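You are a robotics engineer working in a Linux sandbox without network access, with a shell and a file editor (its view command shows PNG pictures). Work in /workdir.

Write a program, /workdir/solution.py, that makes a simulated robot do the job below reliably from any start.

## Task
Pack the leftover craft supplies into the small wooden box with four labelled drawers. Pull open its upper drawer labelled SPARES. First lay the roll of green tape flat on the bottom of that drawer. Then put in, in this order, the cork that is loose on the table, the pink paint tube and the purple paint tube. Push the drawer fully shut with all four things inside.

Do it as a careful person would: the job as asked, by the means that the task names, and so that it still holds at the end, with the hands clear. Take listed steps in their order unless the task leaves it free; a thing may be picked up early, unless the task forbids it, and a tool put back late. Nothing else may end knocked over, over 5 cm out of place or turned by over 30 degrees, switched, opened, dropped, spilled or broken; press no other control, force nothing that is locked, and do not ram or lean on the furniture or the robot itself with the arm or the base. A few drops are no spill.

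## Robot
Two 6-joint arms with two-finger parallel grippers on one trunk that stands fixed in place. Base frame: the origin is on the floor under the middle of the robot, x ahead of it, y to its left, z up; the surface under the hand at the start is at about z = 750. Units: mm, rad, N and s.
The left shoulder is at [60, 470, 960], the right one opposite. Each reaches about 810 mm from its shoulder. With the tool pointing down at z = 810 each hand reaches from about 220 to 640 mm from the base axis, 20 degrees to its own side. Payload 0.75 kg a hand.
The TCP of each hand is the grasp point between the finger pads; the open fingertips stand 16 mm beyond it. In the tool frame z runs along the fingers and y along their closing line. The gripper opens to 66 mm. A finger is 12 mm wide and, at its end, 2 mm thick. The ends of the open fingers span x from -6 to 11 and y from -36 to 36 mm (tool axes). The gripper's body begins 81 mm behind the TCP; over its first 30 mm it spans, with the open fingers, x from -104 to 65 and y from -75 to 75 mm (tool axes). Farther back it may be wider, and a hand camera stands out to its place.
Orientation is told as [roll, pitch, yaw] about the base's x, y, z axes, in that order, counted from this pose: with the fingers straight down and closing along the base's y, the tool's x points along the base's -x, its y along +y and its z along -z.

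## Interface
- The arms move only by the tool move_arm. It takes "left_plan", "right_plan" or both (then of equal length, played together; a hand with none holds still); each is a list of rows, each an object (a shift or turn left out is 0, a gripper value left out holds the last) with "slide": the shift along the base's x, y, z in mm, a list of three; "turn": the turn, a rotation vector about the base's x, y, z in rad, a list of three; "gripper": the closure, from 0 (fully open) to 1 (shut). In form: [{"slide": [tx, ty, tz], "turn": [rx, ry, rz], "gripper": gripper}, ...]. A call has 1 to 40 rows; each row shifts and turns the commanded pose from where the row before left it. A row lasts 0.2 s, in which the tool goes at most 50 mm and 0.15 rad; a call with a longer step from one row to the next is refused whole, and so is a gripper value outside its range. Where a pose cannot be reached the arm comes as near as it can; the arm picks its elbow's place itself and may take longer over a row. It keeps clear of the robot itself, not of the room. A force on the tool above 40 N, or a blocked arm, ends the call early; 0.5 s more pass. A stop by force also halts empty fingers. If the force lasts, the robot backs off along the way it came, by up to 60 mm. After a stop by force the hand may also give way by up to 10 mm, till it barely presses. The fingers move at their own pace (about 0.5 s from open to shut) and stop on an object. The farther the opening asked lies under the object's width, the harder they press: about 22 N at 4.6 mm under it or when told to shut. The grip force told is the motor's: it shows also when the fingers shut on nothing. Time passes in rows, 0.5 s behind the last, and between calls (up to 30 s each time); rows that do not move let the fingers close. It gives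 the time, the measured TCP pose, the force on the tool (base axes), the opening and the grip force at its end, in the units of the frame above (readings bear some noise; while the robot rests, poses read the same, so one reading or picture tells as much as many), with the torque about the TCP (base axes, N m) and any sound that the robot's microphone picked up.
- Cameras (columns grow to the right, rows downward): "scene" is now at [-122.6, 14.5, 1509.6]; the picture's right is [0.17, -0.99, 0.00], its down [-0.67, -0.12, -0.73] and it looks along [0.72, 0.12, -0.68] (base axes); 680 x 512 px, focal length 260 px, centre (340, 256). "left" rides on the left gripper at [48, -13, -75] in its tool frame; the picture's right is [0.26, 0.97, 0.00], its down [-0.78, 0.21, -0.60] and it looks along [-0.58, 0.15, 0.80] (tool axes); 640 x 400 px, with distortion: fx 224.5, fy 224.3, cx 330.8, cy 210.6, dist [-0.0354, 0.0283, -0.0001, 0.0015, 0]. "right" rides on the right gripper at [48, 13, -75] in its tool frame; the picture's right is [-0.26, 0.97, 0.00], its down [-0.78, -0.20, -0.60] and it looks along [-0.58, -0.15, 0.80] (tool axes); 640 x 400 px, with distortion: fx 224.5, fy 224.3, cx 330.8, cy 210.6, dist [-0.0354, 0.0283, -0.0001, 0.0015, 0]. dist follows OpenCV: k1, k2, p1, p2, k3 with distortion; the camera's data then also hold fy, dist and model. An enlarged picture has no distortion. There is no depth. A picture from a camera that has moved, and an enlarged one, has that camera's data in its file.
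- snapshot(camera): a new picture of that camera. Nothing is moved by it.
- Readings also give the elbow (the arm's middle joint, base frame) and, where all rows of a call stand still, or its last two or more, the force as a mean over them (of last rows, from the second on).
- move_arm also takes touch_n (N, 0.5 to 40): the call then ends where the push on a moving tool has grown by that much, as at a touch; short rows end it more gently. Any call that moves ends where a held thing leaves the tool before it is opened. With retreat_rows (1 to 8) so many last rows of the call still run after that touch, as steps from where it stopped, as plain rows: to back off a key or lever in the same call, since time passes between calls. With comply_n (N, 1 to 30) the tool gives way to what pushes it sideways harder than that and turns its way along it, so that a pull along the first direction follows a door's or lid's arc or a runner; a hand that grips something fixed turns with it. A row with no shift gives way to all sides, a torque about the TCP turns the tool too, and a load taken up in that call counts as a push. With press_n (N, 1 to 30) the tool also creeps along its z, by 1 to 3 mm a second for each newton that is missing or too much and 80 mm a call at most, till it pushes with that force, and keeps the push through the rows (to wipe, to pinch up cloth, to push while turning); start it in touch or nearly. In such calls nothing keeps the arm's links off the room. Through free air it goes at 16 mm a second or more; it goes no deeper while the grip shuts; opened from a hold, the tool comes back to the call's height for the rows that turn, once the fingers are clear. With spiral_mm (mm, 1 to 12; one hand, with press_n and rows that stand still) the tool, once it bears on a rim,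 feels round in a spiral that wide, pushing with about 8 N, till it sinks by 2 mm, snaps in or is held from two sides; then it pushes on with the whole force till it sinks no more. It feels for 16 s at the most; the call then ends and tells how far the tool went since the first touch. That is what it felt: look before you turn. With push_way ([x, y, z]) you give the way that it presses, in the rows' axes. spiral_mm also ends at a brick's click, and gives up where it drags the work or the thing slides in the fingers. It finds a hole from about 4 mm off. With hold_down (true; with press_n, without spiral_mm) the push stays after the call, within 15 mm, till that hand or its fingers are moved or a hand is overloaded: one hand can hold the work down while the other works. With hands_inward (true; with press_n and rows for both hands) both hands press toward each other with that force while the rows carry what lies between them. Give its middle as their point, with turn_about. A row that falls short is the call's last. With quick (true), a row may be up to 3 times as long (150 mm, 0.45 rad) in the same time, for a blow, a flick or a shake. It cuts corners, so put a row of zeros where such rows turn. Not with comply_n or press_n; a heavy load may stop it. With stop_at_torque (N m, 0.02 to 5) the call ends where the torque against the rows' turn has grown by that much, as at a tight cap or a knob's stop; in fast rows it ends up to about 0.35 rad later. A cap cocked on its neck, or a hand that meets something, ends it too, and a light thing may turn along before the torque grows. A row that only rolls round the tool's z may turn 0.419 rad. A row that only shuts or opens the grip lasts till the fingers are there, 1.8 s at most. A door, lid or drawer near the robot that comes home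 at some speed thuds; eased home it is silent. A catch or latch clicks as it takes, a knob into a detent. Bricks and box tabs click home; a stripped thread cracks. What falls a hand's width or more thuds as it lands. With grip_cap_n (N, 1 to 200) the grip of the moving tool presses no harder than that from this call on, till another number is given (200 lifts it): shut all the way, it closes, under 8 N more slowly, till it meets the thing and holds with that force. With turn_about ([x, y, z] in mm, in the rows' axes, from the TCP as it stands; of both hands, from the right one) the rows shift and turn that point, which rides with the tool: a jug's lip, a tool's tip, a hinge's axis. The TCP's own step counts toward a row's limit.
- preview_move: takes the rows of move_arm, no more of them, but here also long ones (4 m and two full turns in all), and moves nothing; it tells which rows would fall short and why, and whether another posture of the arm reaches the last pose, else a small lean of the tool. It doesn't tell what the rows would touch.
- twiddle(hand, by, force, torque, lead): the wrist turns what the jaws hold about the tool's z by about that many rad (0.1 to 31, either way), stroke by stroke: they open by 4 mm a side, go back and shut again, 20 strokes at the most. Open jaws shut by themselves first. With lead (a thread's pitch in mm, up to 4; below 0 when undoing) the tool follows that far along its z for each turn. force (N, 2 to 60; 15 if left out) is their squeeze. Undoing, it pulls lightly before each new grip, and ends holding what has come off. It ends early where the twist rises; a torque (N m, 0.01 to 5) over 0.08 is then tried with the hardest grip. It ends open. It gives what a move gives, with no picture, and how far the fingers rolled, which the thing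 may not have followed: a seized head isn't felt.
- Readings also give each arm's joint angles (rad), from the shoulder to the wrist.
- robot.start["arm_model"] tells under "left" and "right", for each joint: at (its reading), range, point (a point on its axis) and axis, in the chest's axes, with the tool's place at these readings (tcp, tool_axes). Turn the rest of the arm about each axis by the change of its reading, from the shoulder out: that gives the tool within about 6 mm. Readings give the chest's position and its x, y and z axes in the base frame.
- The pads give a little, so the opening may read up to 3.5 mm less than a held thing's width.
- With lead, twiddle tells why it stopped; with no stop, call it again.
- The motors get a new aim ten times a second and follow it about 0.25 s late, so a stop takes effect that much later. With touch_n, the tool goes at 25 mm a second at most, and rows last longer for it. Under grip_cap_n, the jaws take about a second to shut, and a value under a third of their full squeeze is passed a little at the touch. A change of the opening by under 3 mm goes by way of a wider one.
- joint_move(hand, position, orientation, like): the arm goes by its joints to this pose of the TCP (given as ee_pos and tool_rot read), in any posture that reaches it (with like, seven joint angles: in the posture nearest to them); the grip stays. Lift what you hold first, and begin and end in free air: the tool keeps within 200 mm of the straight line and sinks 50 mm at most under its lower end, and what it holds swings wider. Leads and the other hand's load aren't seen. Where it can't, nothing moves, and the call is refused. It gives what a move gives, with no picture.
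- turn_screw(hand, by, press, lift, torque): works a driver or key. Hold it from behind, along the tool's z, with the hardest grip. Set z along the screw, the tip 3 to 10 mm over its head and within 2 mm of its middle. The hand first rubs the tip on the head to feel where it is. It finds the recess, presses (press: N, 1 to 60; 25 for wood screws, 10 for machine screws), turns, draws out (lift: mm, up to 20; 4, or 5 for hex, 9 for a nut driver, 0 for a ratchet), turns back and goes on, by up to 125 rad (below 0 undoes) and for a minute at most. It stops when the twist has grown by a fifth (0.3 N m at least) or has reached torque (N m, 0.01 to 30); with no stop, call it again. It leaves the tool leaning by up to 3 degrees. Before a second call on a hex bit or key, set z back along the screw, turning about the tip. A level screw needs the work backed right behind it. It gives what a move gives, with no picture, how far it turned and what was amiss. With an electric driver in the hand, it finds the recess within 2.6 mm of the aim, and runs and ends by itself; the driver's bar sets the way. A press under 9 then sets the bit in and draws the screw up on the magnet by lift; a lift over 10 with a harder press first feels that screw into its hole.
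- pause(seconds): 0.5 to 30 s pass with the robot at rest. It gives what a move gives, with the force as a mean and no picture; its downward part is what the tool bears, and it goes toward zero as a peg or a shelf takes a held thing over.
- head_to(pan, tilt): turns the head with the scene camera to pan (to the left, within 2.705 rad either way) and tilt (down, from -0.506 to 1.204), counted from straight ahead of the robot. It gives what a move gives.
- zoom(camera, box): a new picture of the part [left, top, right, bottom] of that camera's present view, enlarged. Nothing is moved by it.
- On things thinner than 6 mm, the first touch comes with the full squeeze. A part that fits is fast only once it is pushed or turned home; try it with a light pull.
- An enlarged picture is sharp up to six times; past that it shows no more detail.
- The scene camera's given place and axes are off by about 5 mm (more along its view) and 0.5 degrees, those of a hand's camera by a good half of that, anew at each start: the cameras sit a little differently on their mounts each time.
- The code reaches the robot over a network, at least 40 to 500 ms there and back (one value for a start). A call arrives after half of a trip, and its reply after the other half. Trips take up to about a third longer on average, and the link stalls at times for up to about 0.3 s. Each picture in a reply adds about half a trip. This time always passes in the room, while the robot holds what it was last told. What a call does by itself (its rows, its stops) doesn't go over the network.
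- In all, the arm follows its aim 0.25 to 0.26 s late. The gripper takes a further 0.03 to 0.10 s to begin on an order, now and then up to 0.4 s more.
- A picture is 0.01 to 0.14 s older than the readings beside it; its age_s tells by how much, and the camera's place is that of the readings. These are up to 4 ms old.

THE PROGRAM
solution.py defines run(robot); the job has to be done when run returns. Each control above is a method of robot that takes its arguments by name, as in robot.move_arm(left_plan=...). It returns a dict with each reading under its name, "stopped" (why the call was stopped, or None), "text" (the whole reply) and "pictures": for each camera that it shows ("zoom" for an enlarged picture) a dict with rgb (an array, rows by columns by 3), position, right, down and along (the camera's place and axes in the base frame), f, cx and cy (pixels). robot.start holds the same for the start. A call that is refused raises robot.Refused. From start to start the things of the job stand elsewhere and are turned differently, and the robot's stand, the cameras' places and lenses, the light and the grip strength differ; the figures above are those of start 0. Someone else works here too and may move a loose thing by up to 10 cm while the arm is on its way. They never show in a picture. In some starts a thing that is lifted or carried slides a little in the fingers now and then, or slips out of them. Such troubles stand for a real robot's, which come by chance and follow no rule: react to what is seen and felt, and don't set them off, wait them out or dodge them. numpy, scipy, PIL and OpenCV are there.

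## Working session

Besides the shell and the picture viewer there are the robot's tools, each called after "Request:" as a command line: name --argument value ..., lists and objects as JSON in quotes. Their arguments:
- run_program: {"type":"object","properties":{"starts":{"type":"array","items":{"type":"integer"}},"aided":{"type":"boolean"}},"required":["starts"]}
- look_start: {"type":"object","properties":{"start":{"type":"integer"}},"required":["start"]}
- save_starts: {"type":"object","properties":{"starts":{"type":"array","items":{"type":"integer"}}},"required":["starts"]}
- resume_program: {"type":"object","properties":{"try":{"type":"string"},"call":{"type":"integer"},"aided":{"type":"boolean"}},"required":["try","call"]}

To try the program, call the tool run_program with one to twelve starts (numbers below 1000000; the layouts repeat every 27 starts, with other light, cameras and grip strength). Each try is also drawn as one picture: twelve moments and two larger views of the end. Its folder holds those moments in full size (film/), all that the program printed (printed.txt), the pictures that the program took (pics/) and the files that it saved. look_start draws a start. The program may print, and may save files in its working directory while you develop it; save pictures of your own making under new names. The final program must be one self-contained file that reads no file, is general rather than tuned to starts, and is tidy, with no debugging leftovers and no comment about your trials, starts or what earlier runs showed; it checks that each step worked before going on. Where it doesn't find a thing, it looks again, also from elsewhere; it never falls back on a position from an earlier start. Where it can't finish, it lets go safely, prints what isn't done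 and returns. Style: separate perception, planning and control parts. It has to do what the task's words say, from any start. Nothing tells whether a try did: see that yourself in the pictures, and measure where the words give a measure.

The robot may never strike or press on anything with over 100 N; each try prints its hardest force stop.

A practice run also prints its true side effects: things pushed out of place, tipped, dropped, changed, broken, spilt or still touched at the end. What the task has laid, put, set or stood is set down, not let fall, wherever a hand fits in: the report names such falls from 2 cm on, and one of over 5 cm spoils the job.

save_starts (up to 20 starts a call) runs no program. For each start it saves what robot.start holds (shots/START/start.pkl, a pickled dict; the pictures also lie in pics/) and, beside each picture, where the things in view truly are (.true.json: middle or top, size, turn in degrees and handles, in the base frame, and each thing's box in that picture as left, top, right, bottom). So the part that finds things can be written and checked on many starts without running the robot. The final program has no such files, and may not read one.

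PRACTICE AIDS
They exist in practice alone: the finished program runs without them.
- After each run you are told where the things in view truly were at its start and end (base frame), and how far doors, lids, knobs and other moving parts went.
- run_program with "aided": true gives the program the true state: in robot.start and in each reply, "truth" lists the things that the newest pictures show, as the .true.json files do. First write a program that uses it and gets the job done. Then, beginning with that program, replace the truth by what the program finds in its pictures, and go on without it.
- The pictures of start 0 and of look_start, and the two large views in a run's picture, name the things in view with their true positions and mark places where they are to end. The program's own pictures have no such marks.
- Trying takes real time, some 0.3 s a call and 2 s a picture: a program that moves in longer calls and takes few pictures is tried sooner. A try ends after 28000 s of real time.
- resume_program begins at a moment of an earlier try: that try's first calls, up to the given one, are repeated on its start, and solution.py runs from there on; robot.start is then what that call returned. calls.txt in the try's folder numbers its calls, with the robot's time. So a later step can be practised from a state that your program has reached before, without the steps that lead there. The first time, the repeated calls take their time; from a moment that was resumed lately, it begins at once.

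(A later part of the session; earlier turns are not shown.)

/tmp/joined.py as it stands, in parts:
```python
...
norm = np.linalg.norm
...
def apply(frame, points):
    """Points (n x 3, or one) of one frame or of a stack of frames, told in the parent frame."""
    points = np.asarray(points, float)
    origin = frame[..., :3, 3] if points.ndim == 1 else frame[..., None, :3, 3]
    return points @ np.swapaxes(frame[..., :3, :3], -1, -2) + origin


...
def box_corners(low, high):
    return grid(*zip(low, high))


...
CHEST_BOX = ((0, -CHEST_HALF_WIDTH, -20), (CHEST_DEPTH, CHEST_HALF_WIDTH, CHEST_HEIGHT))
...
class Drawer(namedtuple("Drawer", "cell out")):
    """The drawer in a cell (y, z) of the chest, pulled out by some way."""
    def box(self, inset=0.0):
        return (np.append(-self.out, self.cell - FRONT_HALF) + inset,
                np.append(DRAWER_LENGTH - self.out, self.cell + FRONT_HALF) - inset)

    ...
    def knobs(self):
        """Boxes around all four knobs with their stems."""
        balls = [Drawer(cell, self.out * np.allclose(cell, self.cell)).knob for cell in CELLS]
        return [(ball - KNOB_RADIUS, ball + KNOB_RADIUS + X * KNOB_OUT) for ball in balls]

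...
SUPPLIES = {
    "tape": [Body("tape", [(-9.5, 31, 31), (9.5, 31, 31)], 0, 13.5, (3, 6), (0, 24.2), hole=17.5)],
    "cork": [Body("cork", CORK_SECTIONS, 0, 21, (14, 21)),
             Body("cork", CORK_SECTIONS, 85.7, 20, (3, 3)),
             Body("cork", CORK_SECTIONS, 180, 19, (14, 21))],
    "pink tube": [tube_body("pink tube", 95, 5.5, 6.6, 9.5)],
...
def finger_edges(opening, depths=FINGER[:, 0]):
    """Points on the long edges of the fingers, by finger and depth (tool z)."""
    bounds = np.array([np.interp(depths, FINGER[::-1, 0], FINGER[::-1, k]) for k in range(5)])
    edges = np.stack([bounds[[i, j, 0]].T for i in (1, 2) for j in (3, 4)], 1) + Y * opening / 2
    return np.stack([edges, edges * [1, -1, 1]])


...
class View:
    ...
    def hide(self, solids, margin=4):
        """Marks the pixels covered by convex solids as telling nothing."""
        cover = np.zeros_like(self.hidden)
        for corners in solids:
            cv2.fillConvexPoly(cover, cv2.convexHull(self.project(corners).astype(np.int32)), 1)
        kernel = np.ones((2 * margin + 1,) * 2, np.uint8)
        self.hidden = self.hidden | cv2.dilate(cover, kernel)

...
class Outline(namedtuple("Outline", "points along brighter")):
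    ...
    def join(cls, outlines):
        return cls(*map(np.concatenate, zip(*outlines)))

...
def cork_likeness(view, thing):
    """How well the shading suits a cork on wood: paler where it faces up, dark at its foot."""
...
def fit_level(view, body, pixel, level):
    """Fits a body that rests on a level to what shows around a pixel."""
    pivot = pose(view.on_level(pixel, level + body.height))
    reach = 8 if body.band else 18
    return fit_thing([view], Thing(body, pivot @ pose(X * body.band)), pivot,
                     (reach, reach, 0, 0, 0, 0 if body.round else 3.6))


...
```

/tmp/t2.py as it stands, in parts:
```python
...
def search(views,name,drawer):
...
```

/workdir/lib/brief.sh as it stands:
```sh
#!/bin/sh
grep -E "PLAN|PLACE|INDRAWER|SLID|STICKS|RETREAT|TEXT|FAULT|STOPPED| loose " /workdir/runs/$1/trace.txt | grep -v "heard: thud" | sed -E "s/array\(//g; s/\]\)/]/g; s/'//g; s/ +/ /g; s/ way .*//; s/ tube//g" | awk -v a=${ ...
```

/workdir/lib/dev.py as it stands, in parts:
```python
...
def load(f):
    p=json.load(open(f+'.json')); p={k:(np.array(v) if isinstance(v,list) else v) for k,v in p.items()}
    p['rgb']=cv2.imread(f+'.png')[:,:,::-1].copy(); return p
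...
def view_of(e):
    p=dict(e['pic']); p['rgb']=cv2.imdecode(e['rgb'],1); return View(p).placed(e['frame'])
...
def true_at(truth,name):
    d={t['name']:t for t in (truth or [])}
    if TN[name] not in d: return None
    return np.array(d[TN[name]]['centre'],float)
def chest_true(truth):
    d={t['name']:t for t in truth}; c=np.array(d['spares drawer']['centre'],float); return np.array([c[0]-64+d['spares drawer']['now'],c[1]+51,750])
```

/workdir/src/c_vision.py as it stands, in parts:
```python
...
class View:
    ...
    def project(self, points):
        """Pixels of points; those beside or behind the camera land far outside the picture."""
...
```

```bash
cd /workdir; awk '$1>=120 && $1<=163' runs/019_start114/trace.txt | cut -c1-190; echo ....; awk '$1>=360 && $1<=376' runs/019_start114/trace.txt | cut -c1-190; sed -n 1,12p runs/019_start114/calls.txt | cut -c1-200
```

```text
120   search cork (array([-84.8,  11. ,   9.5]), 1, '0.55 0.98')
120 loose {'purple tube': array([ -79. , -291.8,    5.9]), 'pink tube': array([ -49.8, -200.2,    5. ]), 'cork': array([-84.8,  11. ,   9.5])}
121 travel<travel l 13 [-275.1  473.4  330.8] err [4.4 3.5 3.7] 0.5 F [12.4, 2.1, 4.3] w 65.7 el 1.83 
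122 search_with_hands<find opening 66.0 -> 65.8 tcp [-265.5 -568.5  332.9]
122 PLAN cork ('left', '9.1', 'aside', 'lean 42', 'steep 0.97')
123 travel<travel l 20 [-123.9   33.4   56.8] err [-10.   -1.2   3.4] 1.3 F [-6.7, 7.5, 7.3] w 65.7 el 1.77 
124 take<take opening 66.0 -> 65.7 tcp [-133.1   31.8   59.5]
125   fit look_at<take cork moved [ 5.  -4.4  0. ] [  0.    0.  -11.4] 0.62 1.00
126 take<take opening 40 -> 40.0 tcp [-132.4   31.    59.9]
127 take<take l 6 [-102.2   26.3   39.6] err [-4.5  0.1  0.9] 0.8 F [-7.6, 8.4, 6.6] w 40.0 el 1.69 
128 take<take l 1 [-102.2   26.3   39.6] err [-2.2 -0.2  0.4] 0.3 F [-5.4, 7.7, 8.2] w 40.0 el 1.69 
129 take<take l 1 [-102.2   26.3   39.6] err [-1.9 -0.2 -0.1] 0.2 F [-7.0, 9.2, 9.1] w 40.0 el 1.69 
130   fit look_at<take cork moved [ 1.2 -0.7  0. ] [ 0.   0.  -3.3] 0.59 1.00
131 take<take l 3 [-91.3  18.5  26.1] err [-0.7  1.8  0.1] 1.4 F [-10.5, 11.0, 5.2] w 40.0 el 1.62 
132 take<take l 4 [-84.6  12.   15.6] err [ 8.2  1.1 11.7] 144.4 F [-12.2, 7.8, 13.1] w 39.3 el 1.56 
137 take<take l 180 [-84.6  12.   15.6] err [ -0.2 -11.   11.2] 144.6 F [2.5, -3.2, 7.1] w 38.9 el 1.56 
139 retreat opening 47.8 -> 46.3 tcp [-80.5   7.5  29. ]
141 TEXT left hand out of reach, approached as far as the arm can: row 1 (row 1: joint 6 at its end (1 is at the shoulder); short by 3.0 mm and 0.035 rad)
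141 retreat l 52 [-123.9   33.4   56.8] err [ 19.9 -11.8 -21.3] 96.4 F [9.6, -8.1, -12.3] w 47.8 el 1.68 
141 RETREAT the hand is held back
142 TEXT left hand out of reach, approached as far as the arm can: row 28 (row 28: joint 4 at its end (1 is at the shoulder); short by 21.0 mm and 0.087 rad)
142 travel<travel l 22 [-275.1  473.4  330.8] err [ 139.9 -109.1  -44.7] 41.1 F [13.8, -2.8, 1.6] w 47.8 el 1.72 
143   fit_camera track_chest<inspect_chest ('0.93', array([ 0.1, -0.6, -0. ]))
143 chest moved [ 0.1 -0.6 -0.  -0.  -0.   0.3] total [-0.1 -0.7 -0.  -0.  -0.   0.2]
144 drawer out 77.0
146   search purple tube None
146   search purple tube (array([ -80.3, -290.8,    5.9]), 0, '0.72 1.00')
146   search pink tube None
146   search pink tube (array([ -50.9, -199.4,    5. ]), 0, '0.74 1.00')
146   search cork (array([-340.2,  -76.3,   16. ]), 0, '0.23 0.99')
146   search cork (array([-339.6,  -76.7,   16. ]), 0, '0.21 1.00')
146 loose {'purple tube': array([ -80.3, -290.8,    5.9]), 'pink tube': array([ -50.9, -199.4,    5. ])}
147 search_with_hands<find opening 66.0 -> 65.7 tcp [-135.3  366.4  286.2]
148 TEXT left hand out of reach, approached as far as the arm can: row 3 (row 3: joint 4, 6 at its end (1 is at the shoulder); short by 13.0 mm and 0.017 rad)
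148 travel<travel l 10 [-230.    34.5  130. ] err [ 96.3 247.3 123.8] 20.0 F [-13.5, 6.1, -5.5] w 65.7 el 1.66 
149   search cork (array([-127.2,  397.7,    9.5]), 1, '0.24 0.84')
149 loose {'purple tube': array([ -80.3, -290.8,    5.9]), 'pink tube': array([ -50.9, -199.4,    5. ])}
150 TEXT left hand out of reach, approached as far as the arm can: row 1 (row 1: joint 4, 6 at its end (1 is at the shoulder); short by 30.0 mm and 0.122 rad)
150 travel<travel l 5 [-200.   254.5  170. ] err [66.6 26.2 84.2] 31.6 F [1.6, -0.1, 5.8] w 65.7 el 1.66 
151   search cork (array([-125.9,  397.5,    9.5]), 1, '0.28 0.82')
151 loose {'purple tube': array([ -80.3, -290.8,    5.9]), 'pink tube': array([ -50.9, -199.4,    5. ])}
152 TEXT left hand out of reach, approached as far as the arm can: row 14 (row 14: joint 4 at its end (1 is at the shoulder); short by 3.0 mm and 0.105 rad)
152 travel<travel l 16 [-260.   224.5  200. ] err [73.1 26.1 25.5] 90.4 F [14.2, -7.2, 2.9] w 65.7 el 1.90 
153   search cork (array([-54.9, -17.7,   9.5]), 1, '0.61 0.98')
153 loose {'purple tube': array([ -80.3, -290.8,    5.9]), 'pink tube': array([ -50.9, -199.4,    5. ]), 'cork': array([-54.9, -17.7,   9.5])}
154 TEXT left hand out of reach, approached as far as the arm can: row 8 (row 8: joint 4 at its end (1 is at the shoulder); short by 20.0 mm and 0.122 rad)
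154 travel<travel l 7 [-273.1  475.3  330.8] err [  75.5 -102.6  -45.8] 47.8 F [1.7, -1.2, -9.4] w 65.7 el 1.82 
155 search_with_hands<find opening 66.0 -> 65.8 tcp [-269.9 -566.2  335.4]
156 TEXT left hand out of reach, approached as far as the arm can: row 7 (row 7: joint 4 at its end (1 is at the shoulder); short by 15.0 mm and 0.105 rad)
156 travel<travel l 4 [-273.1  475.3  330.8] err [ 29.1 -17.   -5.1] 13.4 F [3.1, -0.4, -8.1] w 65.7 el 1.79 
156 PLAN cork None
157 TEXT left hand out of reach, approached as far as the arm can: row 4 (row 4: joint 6 at its end (1 is at the shoulder); short by 4.0 mm and 0.017 rad)
157 travel<travel l 24 [-104.4   -7.2   50.3] err [-179.2  467.2  267.3] 58.7 F [-5.9, -0.3, -1.5] w 65.7 el 1.95 
158 take<take opening 66.0 -> 65.7 tcp [-283.1  460.   317.4]
159   fit look_at<take cork moved [-3.7 -0.9  0. ] [ 0.   0.  -3.5] 0.00 0.00
161 retreat opening 73.7 -> 65.7 tcp [-282.6  460.6  317.3]
162 TEXT left hand out of reach, approached as far as the arm can: row 1 (row 1: joint 6 at its end (1 is at the shoulder); short by 7.0 mm and 0.017 rad)
162 retreat l 71 [-104.4   -7.2   50.3] err [-176.5  467.3  266.8] 58.4 F [0.4, 0.2, 3.7] w 65.7 el 1.95 
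162 RETREAT the cork is no longer where it was
163   fit_camera track_chest<inspect_chest ('0.95', array([-0. ,  0.1, -0. ]))
163 chest moved [-0.   0.1 -0.   0.  -0.  -0. ] total [-0.2 -0.6 -0.  -0.  -0.   0.2]
....
360   search purple tube None
360   search purple tube (array([ -80.2, -290.5,    5.9]), 0, '0.72 1.00')
360   search pink tube None
360   search pink tube (array([ -50.7, -199.2,    5. ]), 0, '0.73 1.00')
360   search cork (array([-71.2,  -2.3,   9.5]), 1, '0.62 0.99')
360   search cork (array([-70.9,  -2.3,   9.5]), 1, '0.59 0.99')
360 loose {'purple tube': array([ -80.2, -290.5,    5.9]), 'pink tube': array([ -50.7, -199.2,    5. ]), 'cork': array([-71.2,  -2.3,   9.5])}
360 PLAN cork ('left', '23.5', 'aside', 'lean 54', 'steep 0.14')
361 travel<travel r 16 [-74.4 -51.  150.3] err [-4.   1.6 -2.4] 0.8 F [-12.3, -19.4, 2.9] w 37.9 el 1.10 
362 slide_drawer<pack opening 38 -> 37.9 tcp [-78.3 -48.8 148. ]
363   fit_camera chest_in_place<slide_drawer ('0.96', array([-0.1, -0. ,  0. ]))
364 slide_drawer<pack r 4 [-49.  -51.  132.6] err [-3.3  0.6 -0.7] 0.9 F [-14.5, -20.7, 2.8] w 37.9 el 1.02 
365 slide_drawer<pack r 1 [-49.  -51.  132.6] err [-1.   0.3  0.3] 0.2 F [-15.2, -21.8, 2.9] w 37.9 el 1.00 
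366 slide_drawer<pack r 3 [-37.6 -51.  124.5] err [-0.9 -1.7 -0.5] 0.3 F [-15.7, -20.9, 3.5] w 37.9 el 0.95 
367 slide_drawer<pack opening 0 -> 17.1 tcp [-38.4 -52.4 124. ]
368 slide_drawer<pack r 12 [-108.7  -52.4  124. ] err [ 2.  -0.7  0.2] 0.6 F [12.7, 20.8, -8.2] w 17.1 el 1.24 
369 slide_drawer<pack r 17 [-116.7  -52.4  124. ] err [ 0.9 -0.8 -0.1] 0.3 F [12.5, 22.6, -8.5] w 17.1 el 1.26 
370 slide_drawer<pack opening 38 -> 38.0 tcp [-116.   -53.4  124. ]
371 slide_drawer<pack r 4 [-152.5  -53.   149.9] err [1.2 0.5 3.2] 0.3 F [9.4, 19.7, -6.1] w 38.0 el 1.34 
372 travel<travel r 17 [-269.9 -564.4  330.8] err [ 6.  -2.6  7.1] 0.6 F [11.0, -1.4, 5.9] w 38.0 el 1.81 
373   fit_camera track_chest<inspect_chest ('0.93', array([ 0.9, -0.4, -0. ]))
373 chest moved [-0.1 -1.4 -0.  -0.  -0.   0.5] total [-0.4 -2.3 -0.  -0.  -0.   0.8]
374 drawer out 94.6
376   search purple tube None
376   search purple tube (array([ -82.8, -288.3,    5.9]), 0, '0.72 1.00')
376   search pink tube None
376   search pink tube (array([ -52.5, -197.3,    5. ]), 0, '0.74 1.00')
376   search cork (array([-332.8,  -54.2,    9.5]), 1, '0.22 0.99')
376   search cork (array([-340.8,  -75.6,   16. ]), 0, '0.17 1.00')
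376 loose {'purple tube': array([ -82.8, -288.3,    5.9]), 'pink tube': array([ -52.5, -197.3,    5. ])}
1 2.8 s move_arm
2 5.6 s move_arm
3 6.7 s head_to
4 6.7 s snapshot
5 6.8 s zoom
6 8.9 s zoom
7 9.1 s zoom
8 12.2 s move_arm
9 12.2 s snapshot
10 14.0 s move_arm
11 14.0 s snapshot
12 16.1 s move_arm
```

```bash
cd /workdir; cat lib/dev.py lib/seq.py; cat > lib/q5.py <<'E'
import pickle,glob,numpy as np
for d in sorted(glob.glob('runs/01[89]_*')):
    L=pickle.load(open(d+'/log.pkl','rb'))
    q=[(e['joints'][e['cam']][4],np.abs(e['joints'][e['cam']][[3,5]]).max(),e['tag'].split('<')[0],e['n']) for e in L if e['cam']!='zoom']
    a=min(q); b=max(q,key=lambda t:t[1])
    print(d[5:],'minq5 %.2f %s %d'%(a[0],a[2],a[3]),'max46 %.2f %s'%(b[1],b[2]),'calib %.2f'%min(t[0] for t in q if t[2]=='calibrate'))
E
python lib/q5.py
```

```text
import glob,sys,pickle,json
_src=''.join(open(f).read() for f in sorted(glob.glob('/workdir/src/*.py')))
open('/tmp/joined.py','w').write(_src)
exec(compile(_src,'/tmp/joined.py','exec'))
np.set_printoptions(precision=2,suppress=True,linewidth=220)
def load(f):
    p=json.load(open(f+'.json')); p={k:(np.array(v) if isinstance(v,list) else v) for k,v in p.items()}
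    p['rgb']=cv2.imread(f+'.png')[:,:,::-1].copy(); return p
def wr(f,im): cv2.imwrite(f,np.ascontiguousarray(im[:,:,::-1]))
def tile(ims,nc):
    H=max(i.shape[0] for i in ims); W=max(i.shape[1] for i in ims); b=[]
    for i in ims:
        c=np.zeros((H,W,3),np.uint8); c[:i.shape[0],:i.shape[1]]=i if i.ndim==3 else i[...,None]; b.append(c)
    while len(b)%nc: b.append(b[0]*0)
    return np.vstack([np.hstack(b[k:k+nc]) for k in range(0,len(b),nc)])
def gridim(im,res,step,a0=0,b0=0,sa=1,sb=1):
    im=im.copy(); o=im.copy()
    for k in range(0,int(im.shape[1]/res)+1,step):
        cv2.line(o,(int(k*res),0),(int(k*res),im.shape[0]),(0,255,255),1); cv2.putText(im,str(a0+sa*k),(int(k*res)+1,12),0,.38,(255,255,255),1)
    for k in range(0,int(im.shape[0]/res)+1,step):
        cv2.line(o,(0,int(k*res)),(im.shape[1],int(k*res)),(0,255,255),1); cv2.putText(im,str(b0+sb*k),(1,int(k*res)-2),0,.38,(255,255,255),1)
    return cv2.addWeighted(im,.75,o,.25,0)
def reading(rd,h): return pose(rd[h+'_ee_pos'],Rotation.from_euler('xyz',rd[h+'_tool_rot']).as_matrix()@TOOL_DOWN)

def nominal(cx,cy):
    s=pickle.load(open('/workdir/shots/0/start.pkl','rb'))
    K={h:Kinematics(s['arm_model'][h],np.array(s['chest position'])) for h in HANDS}
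    c=Calibration(K,None); c.chest_guess=flat_pose(cx-70,cy,750,0); return c
def overlay(v,things,box=None,sc=1,cols=((0,255,255),(0,0,255),(255,255,255),(255,0,0))):
    im=cv2.resize(v.rgb,None,fx=sc,fy=sc,interpolation=cv2.INTER_CUBIC)
    hid=cv2.resize(v.hidden,None,fx=sc,fy=sc,interpolation=cv2.INTER_NEAREST)>0; im[hid]=im[hid]*.6+np.array([0,0,60])
    for t,c in zip(things,cols*3):
        if t is None: continue
        for P,_ in visible_parts(t.body):
            px=(v.project(apply(t.frame,P))+.5)*sc-.5
            cv2.polylines(im,[np.round(cv2.convexHull(px.astype(np.float32))*16).astype(np.int32)],True,c,1,cv2.LINE_AA,4)
    return im if box is None else im[max(0,int(box[1]*sc)):int(box[3]*sc),max(0,int(box[0]*sc)):int(box[2]*sc)]
def crop(v,things,P,mm=60,out=300):
    u,w=v.project(P); r=mm*v.scale_at(np.array(P,float)); sc=max(1,round(out/2/r,1))
    im=overlay(v,things,None,sc); M=np.array([[out/2/r/sc,0,out/2-(u+.5)*out/2/r],[0,out/2/r/sc,out/2-(w+.5)*out/2/r]])
    return cv2.warpAffine(im,M,(out,out))
def label(im,t): cv2.putText(im,t,(3,14),0,.45,(0,0,0),3); cv2.putText(im,t,(3,14),0,.45,(255,255,255),1); return im
def view_of(e):
    p=dict(e['pic']); p['rgb']=cv2.imdecode(e['rgb'],1); return View(p).placed(e['frame'])
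def thing_of(s): return None if s is None else Thing(SUPPLIES[s[0]][s[1]],s[2])
TN={'tape':'insulating tape','cork':'bottle cork','pink tube':'pink paint tube','purple tube':'purple paint tube'}
def true_at(truth,name):
    d={t['name']:t for t in (truth or [])}
    if TN[name] not in d: return None
    return np.array(d[TN[name]]['centre'],float)
def chest_true(truth):
    d={t['name']:t for t in truth}; c=np.array(d['spares drawer']['centre'],float); return np.array([c[0]-64+d['spares drawer']['now'],c[1]+51,750])
exec(open('lib/dev.py').read())
import time
def sim(s,out=93.):
    T=pickle.load(open('/workdir/shots/%d/start.pkl'%s,'rb')).get('truth') or json.load(open('/workdir/shots/%d/pics/000_scene.true.json'%s))['things']
    T=T+sum([json.load(open(f))['things'] for f in glob.glob('/workdir/shots/%d/pics/*true.json'%s)],[])
    o=chest_true(T); cal=nominal(o[0]+70,o[1]); dr=Drawer(CELLS[2],out)
    loose={}
    for n in SUPPLIES:
        c=true_at(T,n); b=SUPPLIES[n][0]
        c={'pink tube':np.array([-48,-200,0]),'purple tube':np.array([-78,-291,0])}.get(n,None if c is None else c-o)
        if c is None: return
        loose[n]=Thing(b,flat_pose(c[0],c[1],b.height,0))
    packed={}; txt='start %d chest %s\n'%(s,o[:2])
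    for n in SUPPLIES:
        for k in range(3):
            t=time.time()
            room=Room(cal.base(),dr,[x for m,x in loose.items() if m!=n],[x.moved(inv(dr.frame)) for x in packed.values()],np.zeros((0,3)))
            pl={h:Planner(h,cal,room) for h in HANDS}
            p=plan_move(list(pl.values()),loose[n])
            if p is None: txt+='  %s NONE\n'%n; break
            if p.aside is not None:
                txt+='  %s aside %s %.1f %s\n'%(n,p.hand,p.cost,p.aside[:2,3]); loose[n]=Thing(p.thing.body,p.aside); continue
            q=pl[p.hand].place(Thing(p.thing.body,p.grasp),p.hint); F=q.tool@p.grasp
            txt+='  %-11s %-5s plan %.1f place %.1f steep %.2f fall %.1f lean %.0f at %s ypr %s way %s %.0fs\n'%(n,p.hand,p.cost,q.cost,unit(HAND_CAMERA-PAD)@p.grasp[:3,2],q.fall,np.degrees(np.arccos(-p.grasp[2,2])),F[:3,3].round(),Rotation.from_matrix(F[:3,:3]).as_euler('ZYX',degrees=True).round(),q.way[:2],time.time()-t)
            packed[n]=Thing(p.thing.body,flat_pose(F[0,3],F[1,3],F[2,3]-q.fall,np.arctan2(F[1,0],F[0,0]))); del loose[n]; break
    print(txt,end='',flush=True)
for s in sys.argv[1:]: sim(int(s))
018_start100 minq5 0.65 look_at 150 max46 2.70 look_in_drawer calib 0.65
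018_start101 minq5 0.35 look_at 179 max46 2.69 look_in_drawer calib 0.65
018_start102 minq5 0.51 look_at 60 max46 2.63 look_in_drawer calib 0.59
018_start103 minq5 0.46 look_at 153 max46 2.63 look_in_drawer calib 0.64
018_start104 minq5 0.71 calibrate 11 max46 2.66 look_in_drawer calib 0.71
018_start105 minq5 0.41 look_at 149 max46 2.64 look_in_drawer calib 0.66
018_start106 minq5 0.41 look_at 155 max46 2.65 look_in_drawer calib 0.67
018_start107 minq5 0.31 look_at 146 max46 2.69 look_in_drawer calib 0.65
018_start108 minq5 0.41 look_at 60 max46 2.67 look_in_drawer calib 0.57
018_start109 minq5 0.42 look_at 155 max46 2.65 look_in_drawer calib 0.66
018_start110 minq5 0.60 look_at 61 max46 2.68 look_in_drawer calib 0.69
018_start116 minq5 0.40 look_at 152 max46 2.69 look_in_drawer calib 0.61
019_start111 minq5 0.31 look_at 172 max46 2.70 look_at calib 0.72
019_start112 minq5 0.39 look_at 116 max46 2.64 look_in_drawer calib 0.61
019_start113 minq5 0.35 look_at 224 max46 2.70 look_at calib 0.71
019_start114 minq5 0.07 look_at 130 max46 2.68 look_in_drawer calib 0.75
019_start115 minq5 0.41 look_at 154 max46 2.61 look_in_drawer calib 0.63
019_start117 minq5 0.48 look_at 183 max46 2.88 look_at calib 0.72
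019_start118 minq5 0.35 look_at 88 max46 2.65 look_in_drawer calib 0.74
019_start119 minq5 0.24 look_at 142 max46 2.99 look_at calib 0.68
```

```bash
cd /workdir; grep -c "out of reach" runs/01[5-9]_*/trace.txt | grep -v ":0"; python - <<'E'
import re,glob,numpy as np
for f in sorted(glob.glob('/workdir/runs/01[89]_*/trace.txt')):
    if '114' in f: continue
    E=[]
    for l in open(f):
        m=re.search(r'^(\d+) (\S+) [lr] \d+ \[.*?\] err \[(.*?)\] (\S+)',l)
        if m: E.append((np.linalg.norm(np.array(m[3].split(),float)),float(m[4]),m[2],m[1]))
    E=E[2:]
    a=max(E); b=max(E,key=lambda e:e[1]); print(f[14:26],'%.0f %s %s'%(a[0],a[2],a[3]),'| %.1f %s %s'%b[1:])
E
lib/brief.sh 019_start112 | grep -v TEXT | sed -E 's/purple: [^]]*\], //; s/pink: [^]]*\],? ?//' | head -50
```

```text
runs/016_start8/trace.txt:3
runs/019_start114/trace.txt:118
018_start100 11 travel<park 163 | 1.6 stow<pack 98
018_start101 12 travel<carry_to 159 | 3.3 travel<carry_to 159
018_start102 10 travel<park 225 | 1.1 take<pack 120
018_start103 12 travel<park 196 | 2.1 travel<slide_drawer 175
018_start104 11 travel<park 20 | 1.5 travel<look_in_drawer 217
018_start105 10 travel<park 50 | 2.9 travel<carry_to 127
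018_start106 19 travel<carry_to 161 | 6.4 travel<carry_to 161
018_start107 11 travel<carry_to 125 | 4.9 travel<carry_to 125
018_start108 11 travel<park 195 | 1.6 travel<look_in_drawer 139
018_start109 11 travel<carry_to 161 | 4.4 travel<carry_to 161
018_start110 11 travel<carry_to 67 | 3.0 travel<park 277
018_start116 10 travel<park 20 | 1.8 travel<carry_to 66
019_start111 15 travel<travel 314 | 2.9 travel<travel 276
019_start112 11 travel<travel 469 | 2.1 travel<travel 373
019_start113 17 travel<travel 230 | 5.3 travel<travel 230
019_start115 12 travel<travel 196 | 1.6 travel<travel 160
019_start117 21 stow<pack 220 | 2.6 stow<pack 219
019_start118 12 travel<travel 161 | 3.5 travel<travel 161
019_start119 18 travel<travel 302 | 5.8 travel<travel 302
38 loose {tape: [-273.5, 103.9, 9.5], cork: [-66.1, 39.2, 16. ]}
38 PLAN tape (left, 6.9, , lean 20, steep 0.67)
55 loose {tape: [-274. , 102.1, 9.5], }
55 PLAN tape (left, 5.5, , lean 17, steep 0.71)
58 RETREAT the tape is no longer where it was
63 loose {tape: [-259.5, 49.5, 9.5], }
63 PLAN tape (left, 9.2, , lean 10, steep 0.95)
74 PLACE tape cost 9.1 fall 12.4 at [-36.3 -47.4 115.9] ypr [-177.6 3.1 21.8]
90 INDRAWER tape (0.68 0.70, [-34.8, -55. , 106.4], top 118, tilt 4)
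94 loose {}
99 INDRAWER cork (0.36 0.63, [-18.3, -19.6, 155.2], top 174, tilt 37)
104 INDRAWER cork (0.40 0.88, [-78.1, -49.1, 154.4], top 174, tilt 28)
107 loose {cork: [-69.6, 38.7, 16. ]}
109 PLAN cork (left, 6.3, , lean 28, steep 0.56)
121 PLACE cork cost 3.8 fall 3.2 at [-35.3 -56.1 113.2] ypr [-83.1 1.1 5.2]
122 FAULT drop cork at [-64.4 39.4 157.8]
126 RETREAT the cork has left the fingers
131 loose {cork: [-58.7, 40.2, 9.5]}
131 PLAN cork None
155 loose {cork: [-63.3, 40.1, 16. ]}
155 PLAN cork (left, 10.1, , lean 29, steep 0.55)
170 loose {cork: [-55.8, 40. , 9.5]}
170 PLAN cork None
192 loose {}
195 loose {cork: [-55.7, 38.5, 9.5]}
197 PLAN cork (left, 19.7, , lean 43, steep 0.97)
214 loose {cork: [-55.9, 38.9, 9.5]}
214 PLAN cork None
238 loose {cork: [-60.6, 38.7, 16. ]}
238 PLAN cork (left, 8.1, , lean 29, steep 0.55)
254 loose {cork: [-55.5, 40.1, 9.5]}
254 PLAN cork None
277 loose {cork: [-60.4, 39.3, 16. ]}
277 PLAN cork (left, 7.6, , lean 28, steep 0.55)
292 loose {cork: [-55.4, 40.4, 9.5]}
292 PLAN cork None
315 loose {cork: [-60.4, 39.8, 16. ]}
315 PLAN cork (left, 7.8, , lean 28, steep 0.56)
330 loose {cork: [-55.2, 40.1, 9.5]}
330 PLAN cork None
353 loose {cork: [-53.9, 40.9, 9.5]}
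353 PLAN cork None
377 loose {cork: [-226.1, -45.9, 16. ]}
377 PLAN cork (left, 7.7, , lean 19, steep 0.69)
394 loose {cork: [-226. , -46.6, 16. ]}
394 PLAN cork (left, 4.2, , lean 18, steep 0.69)
406 PLACE cork cost 2.7 fall 4.1 at [-33.7 -53.8 114.1] ypr [ 88.5 0.7 -12.2]
422 INDRAWER cork (0.79 0.83, [-30.7, -54.2, 111.2], top 128, tilt 3)
426 loose {}
426 PLAN pink (right, 1.0, aside, lean 18, steep 0.69)
```

```bash
cd /workdir; cat src/c_vision.py | sed -n 1,125p; cat > lib/corkpost.py <<'E'
exec(open('lib/dev.py').read())
rows=[]
for d in sorted(glob.glob('runs/01[689]_*')):
    try: L=pickle.load(open(d+'/log.pkl','rb'))
    except Exception: continue
    last=None; cnt={}
    for e in L:
        t=e['tag'].split('<')[0]
        if not e['truth'] or not e['drawer']: continue
        if not(t in('survey','look_at','search_with_hands')): continue
        c=true_at(e['truth'],'cork')
        if c is None or c[2]>770 or c[2]<755: continue
        try: o=chest_true(e['truth'])
        except Exception: o=None
        if o is not None: last=o
        if last is None: continue
        p=c-last
        v=view_of(e); px=v.project(p)
        if not(20<px[0]<v.size[0]-20 and 20<px[1]<v.size[1]-20): continue
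        if t=='look_at' and not(e['fits'] and e['fits'][0][0][0]=='cork'): continue
        key=(t,tuple((p/8).round()))
        cnt[key]=cnt.get(key,0)+1
        if cnt[key]>(2 if t=='look_at' else 1): continue
        rows.append(dict(run=d[5:],e={k:x for k,x in e.items() if k!='truth'},p=p,t=t))
pickle.dump(rows,open('/tmp/corks.pkl','wb'))
import collections
print(collections.Counter((r['t'],r['p'][2]>13) for r in rows))
E
OMP_NUM_THREADS=1 python lib/corkpost.py
```

```text
# =================================================================================================
# Perception: pictures and edge fitting
# =================================================================================================

class View:
    """A picture with its lens and the camera's pose.

    Its tones are the logarithms of the brightness, of red over green and of green over blue.
    """

    def __init__(self, picture):
        axes = np.column_stack([picture["right"], picture["down"], picture["along"]])
        self.frame = pose(picture["position"], Rotation.from_matrix(axes).as_matrix())
        self.rgb = np.ascontiguousarray(picture["rgb"])
        self.focal = np.array([picture["f"], picture.get("fy", picture["f"])])
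        self.centre = np.array([picture["cx"], picture["cy"]])
        self.dist = np.array(picture["dist"], float) if "dist" in picture else np.zeros(5)
        self.size = np.array(self.rgb.shape[1::-1])
        self.hidden = np.zeros(self.rgb.shape[:2], np.uint8)
        luma = self.rgb @ np.array([0.35, 0.5, 0.15], np.float32)
        self.light = np.log(cv2.GaussianBlur(luma, (0, 0), 0.7) + 15)
        logs = np.log(cv2.GaussianBlur(self.rgb.astype(np.float32), (0, 0), 0.8) + 12)
        self.tones = np.dstack([self.light, -np.diff(logs, axis=2)])

    def placed(self, frame):
        other = copy.copy(self)
        other.frame = frame
        return other

    def project(self, points):
        """Pixels of points; those beside or behind the camera land far outside the picture."""
        local = (np.asarray(points, float) - self.frame[:3, 3]) @ self.frame[:3, :3]
        depth = np.maximum(local[..., 2], 0.4 * norm(local[..., :2], axis=-1) + 1e-6)
        x, y = local[..., 0] / depth, local[..., 1] / depth
        k1, k2, p1, p2, k3 = self.dist
        r2 = x * x + y * y
        gain = 1 + r2 * (k1 + r2 * (k2 + r2 * k3))
        bent = np.stack([x * gain + 2 * p1 * x * y + p2 * (r2 + 2 * x * x),
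                         y * gain + p1 * (r2 + 2 * y * y) + 2 * p2 * x * y], -1)
        return self.centre + self.focal * bent

    def scale_at(self, point):
        """Pixels to the mm at a point."""
        return self.focal[0] / max((point - self.frame[:3, 3]) @ self.frame[:3, 2], 20)

    def on_level(self, pixel, height):
        """Where the ray through a pixel meets the level plane at that height."""
        flat = ((np.asarray(pixel, float) - self.centre) / self.focal).reshape(1, 1, 2)
        ray = self.frame[:3, :3] @ np.append(cv2.undistortPoints(flat, np.eye(3), self.dist), 1)
        return self.frame[:3, 3] + ray * (height - self.frame[2, 3]) / ray[2]

    def shows(self, pixels, border=4):
        inside = np.all((pixels >= border) & (pixels < self.size - border), axis=-1)
        return inside & (sample(self.hidden, pixels, cv2.INTER_NEAREST) == 0)

    def hide(self, solids, margin=4):
        """Marks the pixels covered by convex solids as telling nothing."""
        cover = np.zeros_like(self.hidden)
        for corners in solids:
            cv2.fillConvexPoly(cover, cv2.convexHull(self.project(corners).astype(np.int32)), 1)
        kernel = np.ones((2 * margin + 1,) * 2, np.uint8)
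        self.hidden = self.hidden | cv2.dilate(cover, kernel)

    def hide_around(self, corners):
        """Marks all pixels but those covered by a convex solid as telling nothing."""
        cover = np.ones_like(self.hidden)
        cv2.fillConvexPoly(cover, cv2.convexHull(self.project(corners).astype(np.int32)), 0)
        self.hidden = self.hidden | cover

    def rectify(self, image, origin, across, down, shape):
        """The image as it lies on a plane, and where on that plane it is known."""
        rows, columns = np.indices(shape)[..., None]
        pixels = self.project(origin + columns * across + rows * down).astype(np.float32)
        return cv2.remap(image, pixels, None, cv2.INTER_LINEAR), self.shows(pixels, 1)


def sample(image, pixels, mode=cv2.INTER_LINEAR):
    table = np.ascontiguousarray(pixels, np.float32).reshape(len(pixels), -1, 2)
    values = cv2.remap(image, table, None, mode, borderMode=cv2.BORDER_REPLICATE)
    return values.reshape(pixels.shape[:-1] + image.shape[2:])


class Outline(namedtuple("Outline", "points along brighter")):
    """Points on edges, each with the edge's direction and the way to its brighter side."""

    @classmethod
    def line(cls, start, end, brighter, spacing=4.0):
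        start, end = np.array(start, float), np.array(end, float)
        count = max(2, int(norm(end - start) / spacing))
        points = start + (np.arange(count)[:, None] + 0.5) / count * (end - start)
        return cls(points, np.tile(unit(end - start), (count, 1)), np.tile(brighter, (count, 1)))

    @classmethod
    def join(cls, outlines):
        return cls(*map(np.concatenate, zip(*outlines)))

    def moved(self, frame):
        rot = frame[:3, :3].T
        return Outline(apply(frame, self.points), self.along @ rot, self.brighter @ rot)

    def seen_by(self, view):
        """Pixels of the points, and unit normals there that point to the brighter side."""
        pixels = view.project(self.points)
        normals = unit((view.project(self.points + self.along) - pixels)[:, ::-1] * [1, -1])
        side = np.sum(normals * (view.project(self.points + self.brighter) - pixels), axis=1)
        return pixels, normals * np.sign(side)[:, None]


def contrast(view, pixels, normals, reach=1.0):
    return (sample(view.light, pixels + normals * reach)
            - sample(view.light, pixels - normals * reach))


def best_shift(view, outline, shifts, reach):
    """The shift of an outline that suits the picture best, and its mean contrast there."""
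    normals = outline.seen_by(view)[1]
    pixels = view.project(outline.points + shifts[:, None])
    steps = np.clip(contrast(view, pixels, normals, reach), -0.4, 0.4) * view.shows(pixels)
    scores = steps.mean(axis=1)
    return shifts[scores.argmax()], scores.max()


Fit = namedtuple("Fit", "frame covariance share")

Counter({('look_at', np.True_): 54, ('survey', np.True_): 33, ('look_at', np.False_): 12, ('survey', np.False_): 8, ('search_with_hands', np.True_): 1, ('search_with_hands', np.False_): 1})
```

```bash
cd /workdir; cat > lib/corkpost2.py <<'E'
exec(open('lib/dev.py').read())
rows=pickle.load(open('/tmp/corks.pkl','rb')); out=[]
for r in rows:
    v=view_of(r['e']); dr=Drawer(*r['e']['drawer'])
    v.hide([np.maximum(box_corners(*b),(-999,-999,0)) for b in [CHEST_BOX,dr.box()]+dr.knobs()])
    if r['e']['cam']!='zoom':
        h=r['e']['cam']; v.hide(apply(r['e']['tools'][h],finger_edges(r['e']['open'][h])[:,:4]).reshape(2,-1,3),3)
    px=v.project(r['p']); F=[fit_level(v,b,px,0) for b in SUPPLIES['cork']]
    out.append((r['run'],r['e']['n'],r['t'],r['p'],[(f.quality,f.in_view,cork_likeness(v,f.thing),f.thing.frame) for f in F]))
pickle.dump(out,open('/tmp/corkfits.pkl','wb'))
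for o in sorted(out,key=lambda o:(o[2],o[3][2]>13)):
    if o[2]=='look_at' and o[3][2]>13 and o[4][0][0]>o[4][1][0]+.08: continue
    print(o[0][:3],o[0][9:],o[1],o[2][:6],'up ' if o[3][2]>13 else 'LIE',' '.join('%.2f/%.2f'%(f[0],f[2]) for f in o[4]),'%.1f'%o[4][0][1])
E
OMP_NUM_THREADS=1 python lib/corkpost2.py
```

```text
019 113 131 look_a LIE 0.68/0.05 0.73/0.06 0.58/0.03 0.3
019 113 136 look_a LIE 0.61/0.40 0.75/0.13 0.50/0.25 0.3
019 113 156 look_a LIE 0.48/0.33 0.55/0.73 0.48/0.33 1.0
019 113 160 look_a LIE 0.50/0.39 0.58/0.71 0.52/0.37 1.0
019 114 271 look_a LIE 0.00/0.00 0.00/0.00 0.00/0.00 0.0
019 114 310 look_a LIE 0.00/0.00 0.00/0.00 0.00/0.00 0.0
019 114 849 look_a LIE 0.47/0.49 0.55/0.69 0.49/0.41 1.0
019 114 854 look_a LIE 0.47/0.49 0.60/0.77 0.51/0.46 1.0
019 119 137 look_a LIE 0.47/0.36 0.66/0.41 0.53/0.46 1.0
019 119 142 look_a LIE 0.51/0.29 0.64/0.42 0.52/0.47 1.0
019 119 179 look_a LIE 0.49/0.53 0.72/0.54 0.55/0.64 1.0
019 119 183 look_a LIE 0.48/0.49 0.71/0.53 0.53/0.66 1.0
016 10 86 look_a up  0.60/0.35 0.64/0.14 0.56/0.18 0.6
016 10 91 look_a up  0.67/0.28 0.64/0.10 0.56/0.25 0.5
016 23 87 look_a up  0.74/0.44 0.72/0.28 0.62/0.47 1.0
018 101 86 look_a up  0.66/0.68 0.59/0.51 0.53/0.69 1.0
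018 103 86 look_a up  0.57/0.51 0.50/0.45 0.44/0.48 1.0
018 107 85 look_a up  0.76/0.56 0.74/0.25 0.61/0.55 1.0
018 107 89 look_a up  0.77/0.45 0.77/0.18 0.62/0.39 1.0
018 109 87 look_a up  0.71/0.63 0.66/0.44 0.55/0.59 1.0
018 109 92 look_a up  0.77/0.62 0.70/0.49 0.59/0.59 1.0
018 110 88 look_a up  0.81/0.00 0.76/0.11 0.72/0.15 1.0
018 110 93 look_a up  0.81/0.00 0.73/0.07 0.73/0.04 1.0
019 111 91 look_a up  0.69/0.55 0.66/0.42 0.52/0.49 1.0
019 111 96 look_a up  0.76/0.45 0.70/0.33 0.57/0.43 1.0
019 113 109 look_a up  0.67/0.59 0.63/0.49 0.53/0.56 1.0
019 113 113 look_a up  0.70/0.58 0.66/0.48 0.55/0.57 1.0
019 114 87 look_a up  0.70/0.54 0.64/0.48 0.54/0.50 1.0
019 117 120 look_a up  0.62/0.38 0.56/0.41 0.50/0.36 1.0
019 119 90 look_a up  0.62/0.53 0.58/0.38 0.49/0.51 1.0
019 114 149 search LIE 0.00/0.00 0.00/0.00 0.00/0.00 0.0
019 112 195 search up  0.71/0.39 0.62/0.40 0.51/0.47 0.7
019 113 127 survey LIE 0.61/0.15 0.75/0.22 0.60/0.18 1.0
019 113 152 survey LIE 0.61/0.29 0.68/0.64 0.54/0.29 1.0
019 114 106 survey LIE 0.51/0.21 0.75/0.31 0.47/0.21 1.0
019 114 145 survey LIE 0.50/0.20 0.68/0.37 0.51/0.19 1.0
019 114 829 survey LIE 0.55/0.29 0.65/0.64 0.52/0.31 1.0
019 114 845 survey LIE 0.55/0.30 0.65/0.65 0.51/0.31 1.0
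019 119 108 survey LIE 0.47/0.29 0.65/0.33 0.46/0.27 1.0
019 119 158 survey LIE 0.60/0.30 0.69/0.67 0.54/0.32 1.0
016 10 36 survey up  0.85/0.41 0.76/0.33 0.69/0.30 1.0
016 12 36 survey up  0.69/0.56 0.59/0.47 0.54/0.55 1.0
016 12 106 survey up  0.64/0.66 0.58/0.41 0.55/0.58 1.0
016 23 36 survey up  0.64/0.57 0.60/0.46 0.53/0.56 1.0
016 8 36 survey up  0.69/0.49 0.60/0.38 0.56/0.46 1.0
018 100 36 survey up  0.69/0.52 0.67/0.44 0.57/0.52 1.0
018 101 36 survey up  0.69/0.59 0.65/0.47 0.57/0.59 1.0
018 101 52 survey up  0.69/0.62 0.65/0.47 0.57/0.62 1.0
018 102 36 survey up  0.69/0.58 0.68/0.45 0.58/0.52 1.0
018 102 51 survey up  0.71/0.63 0.71/0.46 0.61/0.57 1.0
018 103 36 survey up  0.57/0.57 0.54/0.47 0.49/0.50 1.0
018 104 36 survey up  0.64/0.59 0.61/0.46 0.53/0.55 1.0
018 104 82 survey up  0.70/0.58 0.66/0.50 0.59/0.56 1.0
018 105 36 survey up  0.77/0.39 0.69/0.34 0.68/0.34 1.0
018 106 36 survey up  0.69/0.55 0.60/0.49 0.56/0.58 1.0
018 107 36 survey up  0.70/0.56 0.66/0.45 0.60/0.53 1.0
018 108 36 survey up  0.64/0.61 0.58/0.53 0.54/0.58 1.0
018 109 36 survey up  0.68/0.58 0.64/0.48 0.57/0.57 1.0
018 110 36 survey up  0.68/0.54 0.69/0.42 0.58/0.46 1.0
018 116 36 survey up  0.72/0.48 0.62/0.42 0.57/0.47 1.0
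019 111 37 survey up  0.75/0.60 0.70/0.48 0.65/0.54 1.0
019 112 37 survey up  0.83/0.25 0.77/0.23 0.70/0.22 1.0
019 112 169 survey up  0.78/0.10 0.74/0.14 0.65/0.10 1.0
019 112 376 survey up  0.62/0.57 0.55/0.41 0.50/0.53 1.0
019 113 37 survey up  0.69/0.46 0.62/0.38 0.55/0.15 1.0
019 114 37 survey up  0.68/0.64 0.66/0.54 0.56/0.60 1.0
019 115 37 survey up  0.69/0.57 0.65/0.49 0.56/0.54 1.0
019 117 37 survey up  0.77/0.27 0.73/0.20 0.69/0.23 1.0
019 117 112 survey up  0.60/0.60 0.52/0.45 0.50/0.55 1.0
019 118 37 survey up  0.85/0.40 0.77/0.35 0.69/0.34 1.0
019 118 53 survey up  0.81/0.20 0.73/0.21 0.67/0.24 1.0
019 119 37 survey up  0.68/0.58 0.61/0.47 0.55/0.55 1.0
019 119 53 survey up  0.68/0.58 0.62/0.47 0.56/0.55 1.0
```

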